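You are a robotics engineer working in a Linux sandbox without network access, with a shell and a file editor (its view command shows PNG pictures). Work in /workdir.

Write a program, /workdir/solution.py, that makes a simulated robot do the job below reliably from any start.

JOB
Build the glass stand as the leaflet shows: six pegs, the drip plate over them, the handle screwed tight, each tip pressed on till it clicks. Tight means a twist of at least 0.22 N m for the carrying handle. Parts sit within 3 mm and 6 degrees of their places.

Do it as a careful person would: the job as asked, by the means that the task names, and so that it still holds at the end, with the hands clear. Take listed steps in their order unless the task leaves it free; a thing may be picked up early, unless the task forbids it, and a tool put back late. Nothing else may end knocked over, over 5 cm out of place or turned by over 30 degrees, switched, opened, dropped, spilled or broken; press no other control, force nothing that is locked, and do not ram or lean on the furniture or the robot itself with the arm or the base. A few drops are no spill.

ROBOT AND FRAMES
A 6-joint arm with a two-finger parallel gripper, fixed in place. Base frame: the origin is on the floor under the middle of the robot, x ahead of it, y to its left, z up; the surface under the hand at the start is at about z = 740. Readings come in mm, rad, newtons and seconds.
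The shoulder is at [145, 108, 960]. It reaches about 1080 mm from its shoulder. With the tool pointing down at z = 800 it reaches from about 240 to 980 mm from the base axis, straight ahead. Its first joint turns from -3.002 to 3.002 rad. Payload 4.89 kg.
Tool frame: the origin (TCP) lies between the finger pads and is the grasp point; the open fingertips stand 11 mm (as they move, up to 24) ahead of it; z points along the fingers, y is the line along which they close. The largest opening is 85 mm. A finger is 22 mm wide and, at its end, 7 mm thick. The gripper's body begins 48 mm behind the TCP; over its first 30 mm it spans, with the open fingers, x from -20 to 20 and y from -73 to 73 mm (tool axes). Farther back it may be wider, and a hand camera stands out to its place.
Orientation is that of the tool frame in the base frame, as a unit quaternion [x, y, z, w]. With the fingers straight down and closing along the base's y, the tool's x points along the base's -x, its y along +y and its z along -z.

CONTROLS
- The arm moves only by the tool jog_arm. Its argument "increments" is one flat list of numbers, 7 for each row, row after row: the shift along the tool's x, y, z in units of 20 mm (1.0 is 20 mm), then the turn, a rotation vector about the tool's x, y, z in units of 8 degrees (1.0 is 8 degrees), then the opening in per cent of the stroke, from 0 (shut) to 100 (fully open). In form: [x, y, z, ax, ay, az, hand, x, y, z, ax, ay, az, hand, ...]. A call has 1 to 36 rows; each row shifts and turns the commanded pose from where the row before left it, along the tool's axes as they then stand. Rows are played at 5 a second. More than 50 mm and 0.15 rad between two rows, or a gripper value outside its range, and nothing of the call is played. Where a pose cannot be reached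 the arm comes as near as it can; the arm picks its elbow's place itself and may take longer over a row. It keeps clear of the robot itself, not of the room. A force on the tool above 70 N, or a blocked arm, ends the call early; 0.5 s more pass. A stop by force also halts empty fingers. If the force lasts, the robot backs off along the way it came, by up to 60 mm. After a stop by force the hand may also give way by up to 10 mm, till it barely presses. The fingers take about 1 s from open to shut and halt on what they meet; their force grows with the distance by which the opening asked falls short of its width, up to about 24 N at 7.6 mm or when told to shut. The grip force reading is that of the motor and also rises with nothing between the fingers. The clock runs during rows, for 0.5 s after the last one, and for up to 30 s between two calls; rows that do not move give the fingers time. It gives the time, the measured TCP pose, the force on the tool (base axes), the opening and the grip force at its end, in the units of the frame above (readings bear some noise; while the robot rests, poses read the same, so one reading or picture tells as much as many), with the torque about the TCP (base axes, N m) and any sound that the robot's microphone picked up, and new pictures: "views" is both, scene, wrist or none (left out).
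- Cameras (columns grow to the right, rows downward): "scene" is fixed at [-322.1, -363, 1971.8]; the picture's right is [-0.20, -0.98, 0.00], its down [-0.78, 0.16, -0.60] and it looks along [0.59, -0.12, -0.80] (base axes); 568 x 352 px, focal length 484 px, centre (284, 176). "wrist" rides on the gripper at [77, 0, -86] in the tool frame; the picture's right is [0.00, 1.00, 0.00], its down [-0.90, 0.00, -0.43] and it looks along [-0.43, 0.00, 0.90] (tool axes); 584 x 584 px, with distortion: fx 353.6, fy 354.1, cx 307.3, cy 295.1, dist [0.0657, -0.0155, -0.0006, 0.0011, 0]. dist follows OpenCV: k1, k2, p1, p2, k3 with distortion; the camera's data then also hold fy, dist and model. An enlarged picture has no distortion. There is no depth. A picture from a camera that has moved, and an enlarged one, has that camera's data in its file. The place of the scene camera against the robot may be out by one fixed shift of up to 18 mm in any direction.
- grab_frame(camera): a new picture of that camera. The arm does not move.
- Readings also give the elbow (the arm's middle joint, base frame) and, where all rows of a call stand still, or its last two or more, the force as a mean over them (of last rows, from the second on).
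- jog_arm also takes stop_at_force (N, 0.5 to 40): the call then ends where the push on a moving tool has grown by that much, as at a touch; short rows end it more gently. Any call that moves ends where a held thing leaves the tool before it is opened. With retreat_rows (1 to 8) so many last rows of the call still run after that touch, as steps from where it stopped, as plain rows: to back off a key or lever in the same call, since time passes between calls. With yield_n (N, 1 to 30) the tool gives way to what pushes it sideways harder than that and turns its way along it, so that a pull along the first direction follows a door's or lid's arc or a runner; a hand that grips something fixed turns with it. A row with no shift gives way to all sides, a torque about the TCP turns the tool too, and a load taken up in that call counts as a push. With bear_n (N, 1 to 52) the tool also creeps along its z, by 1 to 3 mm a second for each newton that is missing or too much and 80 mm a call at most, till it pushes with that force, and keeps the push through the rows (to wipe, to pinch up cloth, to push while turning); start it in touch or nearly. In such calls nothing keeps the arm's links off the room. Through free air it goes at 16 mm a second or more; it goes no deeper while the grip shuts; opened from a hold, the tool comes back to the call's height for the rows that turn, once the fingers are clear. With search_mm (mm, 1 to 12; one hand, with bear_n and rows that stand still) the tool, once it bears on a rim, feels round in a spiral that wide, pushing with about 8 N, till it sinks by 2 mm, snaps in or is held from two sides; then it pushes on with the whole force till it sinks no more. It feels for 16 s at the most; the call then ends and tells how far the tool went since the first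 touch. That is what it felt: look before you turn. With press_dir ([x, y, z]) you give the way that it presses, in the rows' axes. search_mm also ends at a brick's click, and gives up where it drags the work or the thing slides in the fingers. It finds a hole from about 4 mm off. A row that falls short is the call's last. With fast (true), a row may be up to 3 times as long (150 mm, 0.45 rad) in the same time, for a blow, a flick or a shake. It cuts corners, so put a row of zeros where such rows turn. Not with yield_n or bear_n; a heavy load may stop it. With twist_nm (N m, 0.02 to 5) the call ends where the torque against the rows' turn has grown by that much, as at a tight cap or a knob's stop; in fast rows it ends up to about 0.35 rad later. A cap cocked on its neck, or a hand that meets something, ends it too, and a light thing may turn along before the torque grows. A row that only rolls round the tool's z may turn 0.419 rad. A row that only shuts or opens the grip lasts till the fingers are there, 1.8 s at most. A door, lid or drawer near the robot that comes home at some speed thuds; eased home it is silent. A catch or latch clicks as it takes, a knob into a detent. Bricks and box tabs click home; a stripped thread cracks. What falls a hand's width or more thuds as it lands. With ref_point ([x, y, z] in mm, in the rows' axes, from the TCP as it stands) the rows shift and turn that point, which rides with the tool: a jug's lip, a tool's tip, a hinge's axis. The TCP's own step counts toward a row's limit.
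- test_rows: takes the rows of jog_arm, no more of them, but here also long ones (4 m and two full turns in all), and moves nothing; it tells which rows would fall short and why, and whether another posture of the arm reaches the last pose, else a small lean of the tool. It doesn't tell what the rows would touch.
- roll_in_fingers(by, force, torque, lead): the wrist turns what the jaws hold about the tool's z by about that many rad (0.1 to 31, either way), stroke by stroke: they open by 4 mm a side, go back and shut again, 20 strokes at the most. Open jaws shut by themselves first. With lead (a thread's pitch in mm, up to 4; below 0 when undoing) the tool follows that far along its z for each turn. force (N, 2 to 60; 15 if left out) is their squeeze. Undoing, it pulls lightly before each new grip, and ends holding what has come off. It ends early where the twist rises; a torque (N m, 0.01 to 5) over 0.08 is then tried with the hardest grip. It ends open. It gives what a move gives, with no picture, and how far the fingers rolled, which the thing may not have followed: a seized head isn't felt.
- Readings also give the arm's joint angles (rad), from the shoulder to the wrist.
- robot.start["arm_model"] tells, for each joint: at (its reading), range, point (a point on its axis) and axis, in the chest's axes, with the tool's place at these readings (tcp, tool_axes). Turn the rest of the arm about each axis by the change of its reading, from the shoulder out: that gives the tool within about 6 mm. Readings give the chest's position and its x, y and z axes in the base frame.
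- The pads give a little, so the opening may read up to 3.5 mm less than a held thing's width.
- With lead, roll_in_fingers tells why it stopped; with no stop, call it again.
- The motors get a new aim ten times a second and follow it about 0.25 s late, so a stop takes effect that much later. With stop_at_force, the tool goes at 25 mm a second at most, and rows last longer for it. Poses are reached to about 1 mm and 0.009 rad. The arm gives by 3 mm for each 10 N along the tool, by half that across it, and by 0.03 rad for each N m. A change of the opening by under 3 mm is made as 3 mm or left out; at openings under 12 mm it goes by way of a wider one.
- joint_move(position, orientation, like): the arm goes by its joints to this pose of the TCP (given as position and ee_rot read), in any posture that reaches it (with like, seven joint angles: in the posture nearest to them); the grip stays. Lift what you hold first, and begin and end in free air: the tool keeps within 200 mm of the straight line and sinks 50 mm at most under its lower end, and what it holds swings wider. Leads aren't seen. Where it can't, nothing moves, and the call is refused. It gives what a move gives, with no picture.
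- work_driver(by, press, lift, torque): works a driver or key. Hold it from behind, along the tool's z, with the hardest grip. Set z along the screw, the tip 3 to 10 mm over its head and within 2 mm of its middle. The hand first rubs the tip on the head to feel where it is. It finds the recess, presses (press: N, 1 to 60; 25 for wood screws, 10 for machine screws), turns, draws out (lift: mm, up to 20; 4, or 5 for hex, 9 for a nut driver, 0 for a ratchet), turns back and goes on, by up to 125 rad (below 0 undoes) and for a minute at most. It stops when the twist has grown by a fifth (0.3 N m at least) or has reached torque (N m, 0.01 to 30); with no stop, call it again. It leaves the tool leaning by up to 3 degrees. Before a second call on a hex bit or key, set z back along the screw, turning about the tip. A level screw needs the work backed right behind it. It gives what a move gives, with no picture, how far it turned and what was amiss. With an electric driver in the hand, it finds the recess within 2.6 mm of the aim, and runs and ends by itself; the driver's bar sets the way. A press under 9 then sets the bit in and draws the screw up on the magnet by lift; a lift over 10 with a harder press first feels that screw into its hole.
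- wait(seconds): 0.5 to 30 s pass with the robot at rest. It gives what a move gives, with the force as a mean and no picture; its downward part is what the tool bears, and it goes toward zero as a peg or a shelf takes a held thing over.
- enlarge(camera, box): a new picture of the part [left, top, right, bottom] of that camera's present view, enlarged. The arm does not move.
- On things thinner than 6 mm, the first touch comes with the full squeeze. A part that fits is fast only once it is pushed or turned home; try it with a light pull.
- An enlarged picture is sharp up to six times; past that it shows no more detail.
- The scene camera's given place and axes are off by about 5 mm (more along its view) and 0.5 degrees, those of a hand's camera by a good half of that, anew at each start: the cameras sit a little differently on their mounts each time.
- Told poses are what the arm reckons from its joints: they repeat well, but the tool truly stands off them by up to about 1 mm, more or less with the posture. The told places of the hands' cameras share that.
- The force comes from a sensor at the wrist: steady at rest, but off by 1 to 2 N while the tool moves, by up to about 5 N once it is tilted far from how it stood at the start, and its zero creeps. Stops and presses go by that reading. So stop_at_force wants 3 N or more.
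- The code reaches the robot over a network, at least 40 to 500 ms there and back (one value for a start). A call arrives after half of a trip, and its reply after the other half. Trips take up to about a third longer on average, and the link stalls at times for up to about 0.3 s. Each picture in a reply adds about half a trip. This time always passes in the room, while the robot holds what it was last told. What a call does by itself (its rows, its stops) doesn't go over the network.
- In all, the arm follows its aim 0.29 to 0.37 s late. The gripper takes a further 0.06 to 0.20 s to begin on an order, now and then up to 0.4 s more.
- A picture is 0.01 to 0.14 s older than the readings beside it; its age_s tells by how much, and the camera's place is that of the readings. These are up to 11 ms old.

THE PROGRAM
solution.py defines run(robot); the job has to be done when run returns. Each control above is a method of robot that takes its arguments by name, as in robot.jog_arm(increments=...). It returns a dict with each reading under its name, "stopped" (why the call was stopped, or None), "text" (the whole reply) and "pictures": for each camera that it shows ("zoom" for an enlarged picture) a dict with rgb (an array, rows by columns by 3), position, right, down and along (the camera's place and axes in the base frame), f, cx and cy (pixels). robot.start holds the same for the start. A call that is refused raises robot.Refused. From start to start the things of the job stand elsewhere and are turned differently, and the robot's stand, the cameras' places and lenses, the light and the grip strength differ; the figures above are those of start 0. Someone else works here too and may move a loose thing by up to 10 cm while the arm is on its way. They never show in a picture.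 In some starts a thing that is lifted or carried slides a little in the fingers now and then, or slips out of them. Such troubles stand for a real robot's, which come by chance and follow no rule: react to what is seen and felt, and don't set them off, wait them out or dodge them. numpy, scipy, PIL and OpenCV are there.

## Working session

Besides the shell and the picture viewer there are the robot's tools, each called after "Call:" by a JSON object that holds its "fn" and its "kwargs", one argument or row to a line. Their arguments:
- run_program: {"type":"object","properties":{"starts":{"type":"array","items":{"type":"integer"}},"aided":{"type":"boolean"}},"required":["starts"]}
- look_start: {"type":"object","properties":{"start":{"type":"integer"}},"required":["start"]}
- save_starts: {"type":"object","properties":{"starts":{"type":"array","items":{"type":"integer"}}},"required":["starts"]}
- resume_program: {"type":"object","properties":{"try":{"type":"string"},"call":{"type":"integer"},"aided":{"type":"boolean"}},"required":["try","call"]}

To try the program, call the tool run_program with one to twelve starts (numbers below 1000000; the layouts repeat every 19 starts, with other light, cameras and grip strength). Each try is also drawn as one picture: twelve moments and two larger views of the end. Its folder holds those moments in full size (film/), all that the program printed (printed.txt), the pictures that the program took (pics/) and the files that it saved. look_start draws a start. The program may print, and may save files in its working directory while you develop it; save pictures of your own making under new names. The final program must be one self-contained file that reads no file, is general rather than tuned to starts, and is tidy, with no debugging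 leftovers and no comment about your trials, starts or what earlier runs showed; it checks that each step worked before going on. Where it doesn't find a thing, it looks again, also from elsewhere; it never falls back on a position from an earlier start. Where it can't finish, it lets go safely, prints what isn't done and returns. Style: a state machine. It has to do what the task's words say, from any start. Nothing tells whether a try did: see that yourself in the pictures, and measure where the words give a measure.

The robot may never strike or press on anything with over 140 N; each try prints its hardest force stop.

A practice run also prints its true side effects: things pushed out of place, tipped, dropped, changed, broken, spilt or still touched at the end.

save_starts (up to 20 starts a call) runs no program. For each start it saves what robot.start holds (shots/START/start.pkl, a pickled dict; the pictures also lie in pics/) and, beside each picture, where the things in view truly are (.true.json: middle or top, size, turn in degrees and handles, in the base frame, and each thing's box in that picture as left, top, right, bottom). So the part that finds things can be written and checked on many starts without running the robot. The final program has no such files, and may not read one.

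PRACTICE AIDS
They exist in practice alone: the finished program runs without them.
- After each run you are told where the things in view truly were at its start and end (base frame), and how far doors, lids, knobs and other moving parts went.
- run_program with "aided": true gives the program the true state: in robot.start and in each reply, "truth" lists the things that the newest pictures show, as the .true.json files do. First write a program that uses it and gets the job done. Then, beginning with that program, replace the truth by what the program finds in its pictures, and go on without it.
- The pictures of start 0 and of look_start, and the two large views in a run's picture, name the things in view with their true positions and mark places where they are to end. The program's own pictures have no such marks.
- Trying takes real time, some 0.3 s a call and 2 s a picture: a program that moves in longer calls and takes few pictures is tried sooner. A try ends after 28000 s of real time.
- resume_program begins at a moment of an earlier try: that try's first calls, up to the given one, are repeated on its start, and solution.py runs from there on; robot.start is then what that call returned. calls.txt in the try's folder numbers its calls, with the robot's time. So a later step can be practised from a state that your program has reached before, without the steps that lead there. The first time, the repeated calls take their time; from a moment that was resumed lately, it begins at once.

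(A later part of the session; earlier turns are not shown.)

Call:
{"fn": "run_program", "kwargs": {
  "starts": [254,255,264,265,266,267,268,269,270,271,272,273]
}}

```text
start 254: the program ran to its end; ended at 860 s after 373 calls; force stops 0; side effects: none; picture: runs/037_start254/film.png
truly, at the start (base frame, mm): chrome peg middle [398.0, -589.0, 813.0], turned -135.0 degrees; chrome peg middle [363.0, -624.0, 813.0], turned -135.0 degrees; chrome peg middle [328.0, -660.0, 813.0], turned -135.0 degrees; chrome peg middle [434.0, -624.0, 813.0], turned -135.0 degrees; chrome peg middle [398.0, -660.0, 813.0], turned -135.0 degrees; chrome peg middle [363.0, -695.0, 813.0], turned -135.0 degrees; drip plate middle [760.0, -218.0, 752.0], turned -48.0 degrees; carrying handle middle [410.0, -246.0, 752.0], turned 50.0 degrees; peg tip middle [253.0, -410.0, 750.0], turned -162.0 degrees; peg tip middle [139.0, -576.0, 750.0], turned 31.0 degrees; peg tip middle [172.0, -716.0, 750.0], turned 53.0 degrees; peg tip middle [370.0, -378.0, 750.0], turned 179.0 degrees; peg tip middle [315.0, -404.0, 750.0], turned 54.0 degrees; peg tip middle [462.0, -575.0, 750.0], turned -7.0 degrees
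truly, at the end (base frame, mm): chrome peg middle [592.0, -366.0, 813.0], turned -135.0 degrees; chrome peg middle [616.0, -453.0, 813.0], turned -135.0 degrees; chrome peg middle [552.0, -517.0, 813.0], turned -135.0 degrees; chrome peg middle [505.0, -343.0, 813.0], turned -135.0 degrees; chrome peg middle [442.0, -407.0, 813.0], turned -135.0 degrees; chrome peg middle [466.0, -493.0, 813.0], turned -135.0 degrees; drip plate middle [529.0, -430.0, 778.0], turned -75.0 degrees; carrying handle middle [529.0, -430.0, 865.0], turned -180.0 degrees; peg tip middle [466.0, -493.0, 878.0], turned 21.0 degrees; peg tip middle [505.0, -343.0, 878.0], turned -46.0 degrees; peg tip middle [442.0, -407.0, 878.0], turned 56.0 degrees; peg tip middle [552.0, -517.0, 878.0], turned 89.0 degrees; peg tip middle [592.0, -366.0, 878.0], turned 174.0 degrees; peg tip middle [616.0, -453.0, 878.0], turned -68.0 degrees
The handle is screwed down with 0.48 N m.
The glass stand is built.

start 255: the program ran to its end; ended at 818 s after 390 calls; force stops 0; side effects: none; picture: runs/037_start255/film.png
truly, at the start (base frame, mm): chrome peg middle [328.0, -518.0, 813.0], turned -135.0 degrees; chrome peg middle [292.0, -554.0, 813.0], turned -135.0 degrees; chrome peg middle [257.0, -589.0, 813.0], turned -135.0 degrees; chrome peg middle [363.0, -554.0, 813.0], turned -135.0 degrees; chrome peg middle [328.0, -589.0, 813.0], turned -135.0 degrees; chrome peg middle [292.0, -624.0, 813.0], turned -135.0 degrees; drip plate middle [610.0, -76.0, 752.0], turned -155.0 degrees; carrying handle middle [371.0, -207.0, 758.0], turned -1.0 degrees; peg tip middle [70.0, -588.0, 750.0], turned 72.0 degrees; peg tip middle [340.0, -683.0, 750.0], turned -137.0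 degrees; peg tip middle [300.0, -288.0, 750.0], turned 171.0 degrees; peg tip middle [333.0, -446.0, 750.0], turned -72.0 degrees; peg tip middle [264.0, -336.0, 750.0], turned 29.0 degrees; peg tip middle [293.0, -402.0, 750.0], turned 53.0 degrees; glass stand base middle [458.0, -359.0, 771.0], turned -135.0 degrees
truly, at the end (base frame, mm): chrome peg middle [522.0, -295.0, 813.0], turned -135.0 degrees; chrome peg middle [545.0, -382.0, 813.0], turned -135.0 degrees; chrome peg middle [481.0, -446.0, 813.0], turned -136.0 degrees; chrome peg middle [435.0, -272.0, 813.0], turned -135.0 degrees; chrome peg middle [371.0, -336.0, 813.0], turned -134.0 degrees; chrome peg middle [395.0, -423.0, 813.0], turned -135.0 degrees; drip plate middle [458.0, -359.0, 778.0], turned -135.0 degrees; carrying handle middle [458.0, -359.0, 865.0], turned 87.0 degrees; peg tip middle [371.0, -336.0, 878.0], turned 180.0 degrees; peg tip middle [435.0, -272.0, 878.0], turned 56.0 degrees; peg tip middle [522.0, -295.0, 878.0], turned -68.0 degrees; peg tip middle [545.0, -382.0, 878.0], turned -147.0 degrees; peg tip middle [394.0, -423.0, 878.0], turned -153.0 degrees; peg tip middle [481.0, -446.0, 878.0], turned -7.0 degrees
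The handle is screwed down with 0.49 N m.
The glass stand is built.

start 264: the program ran to its end; ended at 795 s after 388 calls; force stops 0; side effects: none; picture: runs/037_start264/film.png
truly, at the start (base frame, mm): chrome peg middle [469.0, -589.0, 813.0], turned -135.0 degrees; chrome peg middle [434.0, -624.0, 813.0], turned -135.0 degrees; chrome peg middle [398.0, -660.0, 813.0], turned -135.0 degrees; chrome peg middle [504.0, -624.0, 813.0], turned -135.0 degrees; chrome peg middle [469.0, -660.0, 813.0], turned -135.0 degrees; chrome peg middle [434.0, -695.0, 813.0], turned -135.0 degrees; drip plate middle [870.0, -203.0, 752.0], turned -128.0 degrees; carrying handle middle [392.0, -332.0, 758.0], turned 23.0 degrees; peg tip middle [218.0, -643.0, 750.0], turned -92.0 degrees; peg tip middle [448.0, -493.0, 750.0], turned 57.0 degrees; peg tip middle [590.0, -651.0, 750.0], turned 38.0 degrees; peg tip middle [621.0, -245.0, 750.0], turned 0.0 degrees; peg tip middle [323.0, -556.0, 750.0], turned 69.0 degrees; peg tip middle [250.0, -480.0, 750.0], turned -25.0 degrees
truly, at the end (base frame, mm): chrome peg middle [664.0, -367.0, 813.0], turned -136.0 degrees; chrome peg middle [686.0, -454.0, 813.0], turned -136.0 degrees; chrome peg middle [622.0, -517.0, 813.0], turned -136.0 degrees; chrome peg middle [577.0, -343.0, 813.0], turned -136.0 degrees; chrome peg middle [513.0, -406.0, 813.0], turned -136.0 degrees; chrome peg middle [535.0, -493.0, 813.0], turned -136.0 degrees; drip plate middle [599.0, -431.0, 778.0], turned -136.0 degrees; carrying handle middle [600.0, -430.0, 865.0], turned 72.0 degrees; peg tip middle [513.0, -406.0, 878.0], turned -78.0 degrees; peg tip middle [686.0, -454.0, 878.0], turned 27.0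 degrees; peg tip middle [664.0, -367.0, 878.0], turned 157.0 degrees; peg tip middle [622.0, -517.0, 878.0], turned -59.0 degrees; peg tip middle [535.0, -493.0, 878.0], turned -111.0 degrees; peg tip middle [577.0, -343.0, 878.0], turned -100.0 degrees
The handle is screwed down with 0.45 N m.
The glass stand is built.

start 265: the program ran to its end; ended at 757 s after 380 calls; force stops 0; side effects: none; picture: runs/037_start265/film.png
truly, at the start (base frame, mm): chrome peg middle [327.0, -589.0, 813.0], turned -135.0 degrees; chrome peg middle [292.0, -624.0, 813.0], turned -135.0 degrees; chrome peg middle [257.0, -660.0, 813.0], turned -135.0 degrees; chrome peg middle [363.0, -624.0, 813.0], turned -135.0 degrees; chrome peg middle [327.0, -660.0, 813.0], turned -135.0 degrees; chrome peg middle [292.0, -695.0, 813.0], turned -135.0 degrees; drip plate middle [722.0, -214.0, 752.0], turned 57.0 degrees; carrying handle middle [550.0, -152.0, 758.0], turned 48.0 degrees; peg tip middle [423.0, -252.0, 750.0], turned 146.0 degrees; peg tip middle [401.0, -777.0, 750.0], turned -78.0 degrees; peg tip middle [430.0, -734.0, 750.0], turned -12.0 degrees; peg tip middle [165.0, -741.0, 750.0], turned -100.0 degrees; peg tip middle [69.0, -522.0, 750.0], turned -30.0 degrees; peg tip middle [151.0, -659.0, 750.0], turned 14.0 degrees; glass stand base middle [458.0, -430.0, 771.0], turned -135.0 degrees; leaflet middle [686.0, -630.0, 873.0], turned -129.0 degrees
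truly, at the end (base frame, mm): chrome peg middle [522.0, -366.0, 813.0], turned -135.0 degrees; chrome peg middle [545.0, -453.0, 813.0], turned -136.0 degrees; chrome peg middle [481.0, -517.0, 813.0], turned -135.0 degrees; chrome peg middle [435.0, -343.0, 813.0], turned -136.0 degrees; chrome peg middle [371.0, -407.0, 813.0], turned -135.0 degrees; chrome peg middle [394.0, -493.0, 813.0], turned -135.0 degrees; drip plate middle [458.0, -430.0, 778.0], turned 45.0 degrees; carrying handle middle [458.0, -430.0, 865.0], turned 167.0 degrees; peg tip middle [545.0, -453.0, 878.0], turned 116.0 degrees; peg tip middle [522.0, -366.0, 878.0], turned 42.0 degrees; peg tip middle [481.0, -517.0, 878.0], turned -99.0 degrees; peg tip middle [371.0, -407.0, 878.0], turned -76.0 degrees; peg tip middle [435.0, -343.0, 878.0], turned -120.0 degrees; peg tip middle [394.0, -493.0, 878.0], turned -166.0 degrees
The handle is screwed down with 0.48 N m.
The glass stand is built.

start 266: the program ran to its end; ended at 765 s after 384 calls; force stops 0; side effects: none; picture: runs/037_start266/film.png
truly, at the start (base frame, mm): chrome peg middle [363.0, -624.0, 813.0], turned -135.0 degrees; chrome peg middle [328.0, -660.0, 813.0], turned -135.0 degrees; chrome peg middle [292.0, -695.0, 813.0], turned -135.0 degrees; chrome peg middle [398.0, -660.0, 813.0], turned -135.0 degrees; chrome peg middle [363.0, -695.0, 813.0], turned -135.0 degrees; chrome peg middle [328.0, -730.0, 813.0], turned -135.0 degrees; drip plate middle [831.0, -278.0, 752.0], turned -35.0 degrees; carrying handle middle [649.0, -358.0, 758.0], turned -30.0 degrees; peg tip middle [273.0, -464.0, 750.0], turned -64.0 degrees; peg tip middle [247.0, -573.0, 750.0], turned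 100.0 degrees; peg tip middle [373.0, -560.0, 750.0], turned 111.0 degrees; peg tip middle [393.0, -345.0, 750.0], turned -33.0 degrees; peg tip middle [316.0, -806.0, 750.0], turned -97.0 degrees; peg tip middle [213.0, -474.0, 750.0], turned -151.0 degrees
truly, at the end (base frame, mm): chrome peg middle [557.0, -401.0, 813.0], turned -135.0 degrees; chrome peg middle [580.0, -488.0, 813.0], turned -135.0 degrees; chrome peg middle [517.0, -552.0, 813.0], turned -135.0 degrees; chrome peg middle [470.0, -378.0, 813.0], turned -135.0 degrees; chrome peg middle [407.0, -442.0, 813.0], turned -135.0 degrees; chrome peg middle [430.0, -529.0, 813.0], turned -135.0 degrees; drip plate middle [493.0, -465.0, 778.0], turned -15.0 degrees; carrying handle middle [494.0, -465.0, 865.0], turned 88.0 degrees; peg tip middle [557.0, -401.0, 878.0], turned 57.0 degrees; peg tip middle [430.0, -529.0, 878.0], turned -80.0 degrees; peg tip middle [580.0, -488.0, 878.0], turned 51.0 degrees; peg tip middle [517.0, -552.0, 878.0], turned -94.0 degrees; peg tip middle [407.0, -442.0, 878.0], turned -52.0 degrees; peg tip middle [470.0, -378.0, 878.0], turned 119.0 degrees
The handle is screwed down with 0.40 N m.
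The glass stand is built.

start 267: the program ran to its end; ended at 777 s after 408 calls; force stops 0; side effects: none; picture: runs/037_start267/film.png
truly, at the start (base frame, mm): chrome peg middle [398.0, -589.0, 813.0], turned -135.0 degrees; chrome peg middle [363.0, -624.0, 813.0], turned -135.0 degrees; chrome peg middle [327.0, -660.0, 813.0], turned -135.0 degrees; chrome peg middle [433.0, -624.0, 813.0], turned -135.0 degrees; chrome peg middle [398.0, -660.0, 813.0], turned -135.0 degrees; chrome peg middle [363.0, -695.0, 813.0], turned -135.0 degrees; drip plate middle [744.0, -129.0, 752.0], turned -173.0 degrees; carrying handle middle [319.0, -473.0, 758.0], turned 172.0 degrees; peg tip middle [434.0, -810.0, 750.0], turned 89.0 degrees; peg tip middle [578.0, -224.0, 750.0], turned 43.0 degrees; peg tip middle [501.0, -607.0, 750.0], turned -137.0 degrees; peg tip middle [213.0, -505.0, 750.0], turned 112.0 degrees; peg tip middle [154.0, -523.0, 750.0], turned 124.0 degrees; peg tip middle [501.0, -711.0, 750.0], turned -30.0 degrees; glass stand base middle [529.0, -430.0, 771.0], turned -135.0 degrees
truly, at the end (base frame, mm): chrome peg middle [592.0, -366.0, 813.0], turned -135.0 degrees; chrome peg middle [616.0, -453.0, 813.0], turned -135.0 degrees; chrome peg middle [552.0, -517.0, 813.0], turned -135.0 degrees; chrome peg middle [505.0, -343.0, 813.0], turned -135.0 degrees; chrome peg middle [442.0, -407.0, 813.0], turned -135.0 degrees; chrome peg middle [465.0, -493.0, 813.0], turned -135.0 degrees; drip plate middle [528.0, -430.0, 778.0], turned 165.0 degrees; carrying handle middle [529.0, -430.0, 865.0], turned -118.0 degrees; peg tip middle [442.0, -407.0, 878.0], turned 99.0 degrees; peg tip middle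 [552.0, -517.0, 878.0], turned -16.0 degrees; peg tip middle [616.0, -453.0, 878.0], turned -168.0 degrees; peg tip middle [465.0, -493.0, 878.0], turned -68.0 degrees; peg tip middle [505.0, -343.0, 878.0], turned 44.0 degrees; peg tip middle [592.0, -366.0, 878.0], turned 119.0 degrees
fetch: the fingers closed to 0.0 mm on the handle
The handle is screwed down with 0.46 N m.
The glass stand is built.

start 268: the program ran to its end; ended at 781 s after 392 calls; force stops 0; side effects: none; picture: runs/037_start268/film.png
truly, at the start (base frame, mm): chrome peg middle [433.0, -624.0, 813.0], turned -135.0 degrees; chrome peg middle [398.0, -660.0, 813.0], turned -135.0 degrees; chrome peg middle [363.0, -695.0, 813.0], turned -135.0 degrees; chrome peg middle [469.0, -660.0, 813.0], turned -135.0 degrees; chrome peg middle [433.0, -695.0, 813.0], turned -135.0 degrees; chrome peg middle [398.0, -730.0, 813.0], turned -135.0 degrees; drip plate middle [747.0, -276.0, 752.0], turned 139.0 degrees; carrying handle middle [457.0, -274.0, 752.0], turned -133.0 degrees; peg tip middle [425.0, -350.0, 750.0], turned -82.0 degrees; peg tip middle [296.0, -515.0, 750.0], turned -138.0 degrees; peg tip middle [302.0, -575.0, 750.0], turned 94.0 degrees; peg tip middle [352.0, -531.0, 750.0], turned 85.0 degrees; peg tip middle [423.0, -546.0, 750.0], turned -119.0 degrees; peg tip middle [264.0, -658.0, 750.0], turned -173.0 degrees
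truly, at the end (base frame, mm): chrome peg middle [628.0, -402.0, 813.0], turned -135.0 degrees; chrome peg middle [651.0, -488.0, 813.0], turned -135.0 degrees; chrome peg middle [588.0, -552.0, 813.0], turned -135.0 degrees; chrome peg middle [541.0, -378.0, 813.0], turned -135.0 degrees; chrome peg middle [477.0, -442.0, 813.0], turned -135.0 degrees; chrome peg middle [500.0, -529.0, 813.0], turned -135.0 degrees; drip plate middle [564.0, -465.0, 778.0], turned 165.0 degrees; carrying handle middle [564.0, -465.0, 865.0], turned -147.0 degrees; peg tip middle [588.0, -552.0, 878.0], turned -143.0 degrees; peg tip middle [500.0, -529.0, 878.0], turned 74.0 degrees; peg tip middle [541.0, -378.0, 878.0], turned 19.0 degrees; peg tip middle [628.0, -402.0, 878.0], turned -165.0 degrees; peg tip middle [651.0, -488.0, 878.0], turned 165.0 degrees; peg tip middle [477.0, -442.0, 878.0], turned -159.0 degrees
The handle is screwed down with 0.47 N m.
fetch: the tip is no longer where it was seen
The glass stand is built.

start 269: the program ran to its end; ended at 778 s after 384 calls; force stops 0; side effects: none; picture: runs/037_start269/film.png
truly, at the start (base frame, mm): chrome peg middle [434.0, -624.0, 813.0], turned -135.0 degrees; chrome peg middle [398.0, -660.0, 813.0], turned -135.0 degrees; chrome peg middle [363.0, -695.0, 813.0], turned -135.0 degrees; chrome peg middle [469.0, -660.0, 813.0], turned -135.0 degrees; chrome peg middle [434.0, -695.0, 813.0], turned -135.0 degrees; chrome peg middle [398.0, -730.0, 813.0], turned -135.0 degrees; drip plate middle [862.0, -249.0, 752.0], turned 86.0 degrees; carrying handle middle [737.0, -409.0, 758.0], turned 131.0 degrees; peg tip middle [591.0, -654.0, 750.0], turned 40.0 degrees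; peg tip middle [392.0, -564.0, 750.0], turned 102.0 degrees; peg tip middle [540.0, -287.0, 750.0], turned 163.0 degrees; peg tip middle [272.0, -748.0, 750.0], turned -75.0 degrees; peg tip middle [329.0, -617.0, 750.0], turned 19.0 degrees; peg tip middle [293.0, -455.0, 750.0], turned -116.0 degrees
truly, at the end (base frame, mm): chrome peg middle [628.0, -401.0, 813.0], turned -135.0 degrees; chrome peg middle [651.0, -488.0, 813.0], turned -135.0 degrees; chrome peg middle [588.0, -552.0, 813.0], turned -135.0 degrees; chrome peg middle [541.0, -378.0, 813.0], turned -135.0 degrees; chrome peg middle [477.0, -442.0, 813.0], turned -135.0 degrees; chrome peg middle [500.0, -529.0, 813.0], turned -135.0 degrees; drip plate middle [564.0, -465.0, 778.0], turned 105.0 degrees; carrying handle middle [564.0, -465.0, 865.0], turned -157.0 degrees; peg tip middle [588.0, -552.0, 878.0], turned -19.0 degrees; peg tip middle [628.0, -401.0, 878.0], turned -138.0 degrees; peg tip middle [651.0, -488.0, 878.0], turned 117.0 degrees; peg tip middle [477.0, -442.0, 878.0], turned -60.0 degrees; peg tip middle [541.0, -378.0, 878.0], turned -55.0 degrees; peg tip middle [500.0, -529.0, 878.0], turned 64.0 degrees
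The handle is screwed down with 0.50 N m.
The glass stand is built.

start 270: the program ran to its end; ended at 776 s after 401 calls; force stops 0; side effects: none; picture: runs/037_start270/film.png
truly, at the start (base frame, mm): chrome peg middle [398.0, -660.0, 813.0], turned -135.0 degrees; chrome peg middle [363.0, -695.0, 813.0], turned -135.0 degrees; chrome peg middle [327.0, -730.0, 813.0], turned -135.0 degrees; chrome peg middle [433.0, -695.0, 813.0], turned -135.0 degrees; chrome peg middle [398.0, -730.0, 813.0], turned -135.0 degrees; chrome peg middle [363.0, -766.0, 813.0], turned -135.0 degrees; drip plate middle [728.0, -286.0, 752.0], turned 96.0 degrees; carrying handle middle [344.0, -419.0, 758.0], turned -169.0 degrees; peg tip middle [230.0, -676.0, 750.0], turned -163.0 degrees; peg tip middle [328.0, -510.0, 750.0], turned 115.0 degrees; peg tip middle [563.0, -667.0, 750.0], turned 7.0 degrees; peg tip middle [227.0, -569.0, 750.0], turned -17.0 degrees; peg tip middle [312.0, -644.0, 750.0], turned -101.0 degrees; peg tip middle [394.0, -869.0, 750.0], turned -146.0 degrees; glass stand base middle [529.0, -501.0, 771.0], turned -135.0 degrees
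truly, at the end (base frame, mm): chrome peg middle [592.0, -437.0, 813.0], turned -135.0 degrees; chrome peg middle [616.0, -524.0, 813.0], turned -135.0 degrees; chrome peg middle [552.0, -588.0, 813.0], turned -135.0 degrees; chrome peg middle [505.0, -414.0, 813.0], turned -135.0 degrees; chrome peg middle [442.0, -477.0, 813.0], turned -135.0 degrees; chrome peg middle [465.0, -564.0, 813.0], turned -135.0 degrees; drip plate middle [528.0, -501.0, 778.0], turned 105.0 degrees; carrying handle middle [529.0, -501.0, 865.0], turned -176.0 degrees; peg tip middle [506.0, -414.0, 878.0], turned 122.0 degrees; peg tip middle [552.0, -588.0, 878.0], turned 54.0 degrees; peg tip middle [616.0, -524.0, 878.0], turned -53.0 degrees; peg tip middle [465.0, -564.0, 878.0], turned 162.0 degrees; peg tip middle [592.0, -437.0, 878.0], turned 20.0 degrees; peg tip middle [442.0, -477.0, 878.0], turned 88.0 degrees
The handle is screwed down with 0.45 N m.
fetch: the tip is no longer where it was seen
The glass stand is built.

start 271: the program ran to its end; ended at 748 s after 375 calls; force stops 0; side effects: none; picture: runs/037_start271/film.png
truly, at the start (base frame, mm): chrome peg middle [434.0, -624.0, 813.0], turned -135.0 degrees; chrome peg middle [398.0, -660.0, 813.0], turned -135.0 degrees; chrome peg middle [363.0, -695.0, 813.0], turned -135.0 degrees; chrome peg middle [469.0, -660.0, 813.0], turned -135.0 degrees; chrome peg middle [434.0, -695.0, 813.0], turned -135.0 degrees; chrome peg middle [398.0, -730.0, 813.0], turned -135.0 degrees; drip plate middle [729.0, -203.0, 752.0], turned 37.0 degrees; carrying handle middle [434.0, -401.0, 758.0], turned -136.0 degrees; peg tip middle [185.0, -617.0, 750.0], turned 83.0 degrees; peg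 tip middle [529.0, -274.0, 750.0], turned -4.0 degrees; peg tip middle [318.0, -515.0, 750.0], turned -174.0 degrees; peg tip middle [417.0, -790.0, 750.0], turned 104.0 degrees; peg tip middle [326.0, -416.0, 750.0], turned -180.0 degrees; peg tip middle [244.0, -482.0, 750.0], turned -110.0 degrees
truly, at the end (base frame, mm): chrome peg middle [628.0, -401.0, 813.0], turned -135.0 degrees; chrome peg middle [651.0, -488.0, 813.0], turned -135.0 degrees; chrome peg middle [588.0, -552.0, 813.0], turned -135.0 degrees; chrome peg middle [541.0, -378.0, 813.0], turned -135.0 degrees; chrome peg middle [477.0, -442.0, 813.0], turned -135.0 degrees; chrome peg middle [501.0, -529.0, 813.0], turned -135.0 degrees; drip plate middle [564.0, -465.0, 778.0], turned 45.0 degrees; carrying handle middle [564.0, -465.0, 865.0], turned -152.0 degrees; peg tip middle [477.0, -442.0, 878.0], turned 173.0 degrees; peg tip middle [651.0, -488.0, 878.0], turned -33.0 degrees; peg tip middle [628.0, -401.0, 878.0], turned -57.0 degrees; peg tip middle [541.0, -378.0, 878.0], turned -76.0 degrees; peg tip middle [588.0, -552.0, 878.0], turned 121.0 degrees; peg tip middle [500.0, -529.0, 878.0], turned 69.0 degrees
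The handle is screwed down with 0.48 N m.
The glass stand is built.

start 272: the program ran to its end; ended at 772 s after 396 calls; force stops 0; side effects: none; picture: runs/037_start272/film.png
truly, at the start (base frame, mm): chrome peg middle [363.0, -695.0, 813.0], turned -135.0 degrees; chrome peg middle [327.0, -730.0, 813.0], turned -135.0 degrees; chrome peg middle [292.0, -766.0, 813.0], turned -135.0 degrees; chrome peg middle [398.0, -730.0, 813.0], turned -135.0 degrees; chrome peg middle [363.0, -766.0, 813.0], turned -135.0 degrees; chrome peg middle [327.0, -801.0, 813.0], turned -135.0 degrees; drip plate middle [791.0, -269.0, 752.0], turned -173.0 degrees; carrying handle middle [560.0, -371.0, 758.0], turned -44.0 degrees; peg tip middle [454.0, -375.0, 750.0], turned 163.0 degrees; peg tip middle [334.0, -616.0, 750.0], turned -51.0 degrees; peg tip middle [276.0, -656.0, 750.0], turned -32.0 degrees; peg tip middle [472.0, -723.0, 750.0], turned -49.0 degrees; peg tip middle [576.0, -665.0, 750.0], turned -59.0 degrees; peg tip middle [187.0, -660.0, 750.0], turned 110.0 degrees; glass stand base middle [494.0, -536.0, 771.0], turned -135.0 degrees
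truly, at the end (base frame, mm): chrome peg middle [557.0, -472.0, 813.0], turned -135.0 degrees; chrome peg middle [580.0, -559.0, 813.0], turned -135.0 degrees; chrome peg middle [516.0, -623.0, 813.0], turned -135.0 degrees; chrome peg middle [470.0, -449.0, 813.0], turned -90.0 degrees; chrome peg middle [406.0, -513.0, 813.0], turned -135.0 degrees; chrome peg middle [429.0, -599.0, 813.0], turned -135.0 degrees; drip plate middle [493.0, -535.0, 778.0], turned 165.0 degrees; carrying handle middle [493.0, -536.0, 865.0], turned 0.0 degrees; peg tip middle [580.0, -559.0, 878.0], turned -78.0 degrees; peg tip middle [429.0, -599.0, 878.0], turned -169.0 degrees; peg tip middle [406.0, -512.0, 878.0], turned 89.0 degrees; peg tip middle [557.0, -472.0, 878.0], turned 148.0 degrees; peg tip middle [516.0, -623.0, 878.0], turned 121.0 degrees; peg tip middle [470.0, -449.0, 878.0], turned 80.0 degrees
The handle is screwed down with 0.48 N m.
The glass stand is built.

start 273: the program ran to its end; ended at 778 s after 362 calls; force stops 0; side effects: none; picture: runs/037_start273/film.png
truly, at the start (base frame, mm): chrome peg middle [398.0, -589.0, 813.0], turned -135.0 degrees; chrome peg middle [363.0, -624.0, 813.0], turned -135.0 degrees; chrome peg middle [328.0, -660.0, 813.0], turned -135.0 degrees; chrome peg middle [434.0, -624.0, 813.0], turned -135.0 degrees; chrome peg middle [398.0, -660.0, 813.0], turned -135.0 degrees; chrome peg middle [363.0, -695.0, 813.0], turned -135.0 degrees; drip plate middle [760.0, -218.0, 752.0], turned -48.0 degrees; carrying handle middle [410.0, -246.0, 752.0], turned 50.0 degrees; peg tip middle [253.0, -410.0, 750.0], turned -162.0 degrees; peg tip middle [139.0, -576.0, 750.0], turned 31.0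 degrees; peg tip middle [172.0, -716.0, 750.0], turned 53.0 degrees; peg tip middle [370.0, -378.0, 750.0], turned 179.0 degrees; peg tip middle [315.0, -404.0, 750.0], turned 54.0 degrees; peg tip middle [462.0, -575.0, 750.0], turned -7.0 degrees; glass stand base middle [529.0, -430.0, 771.0], turned -135.0 degrees
truly, at the end (base frame, mm): chrome peg middle [592.0, -366.0, 813.0], turned -134.0 degrees; chrome peg middle [616.0, -453.0, 813.0], turned -135.0 degrees; chrome peg middle [552.0, -517.0, 813.0], turned -134.0 degrees; chrome peg middle [506.0, -343.0, 813.0], turned -135.0 degrees; chrome peg middle [442.0, -407.0, 813.0], turned -135.0 degrees; chrome peg middle [465.0, -493.0, 813.0], turned -135.0 degrees; drip plate middle [528.0, -430.0, 778.0], turned -75.0 degrees; carrying handle middle [529.0, -430.0, 865.0], turned -180.0 degrees; peg tip middle [465.0, -494.0, 878.0], turned 19.0 degrees; peg tip middle [505.0, -343.0, 878.0], turned -46.0 degrees; peg tip middle [442.0, -407.0, 878.0], turned 67.0 degrees; peg tip middle [552.0, -517.0, 878.0], turned 88.0 degrees; peg tip middle [592.0, -366.0, 878.0], turned 173.0 degrees; peg tip middle [616.0, -453.0, 878.0], turned -69.0 degrees
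The handle is screwed down with 0.46 N m.
The glass stand is built.
```

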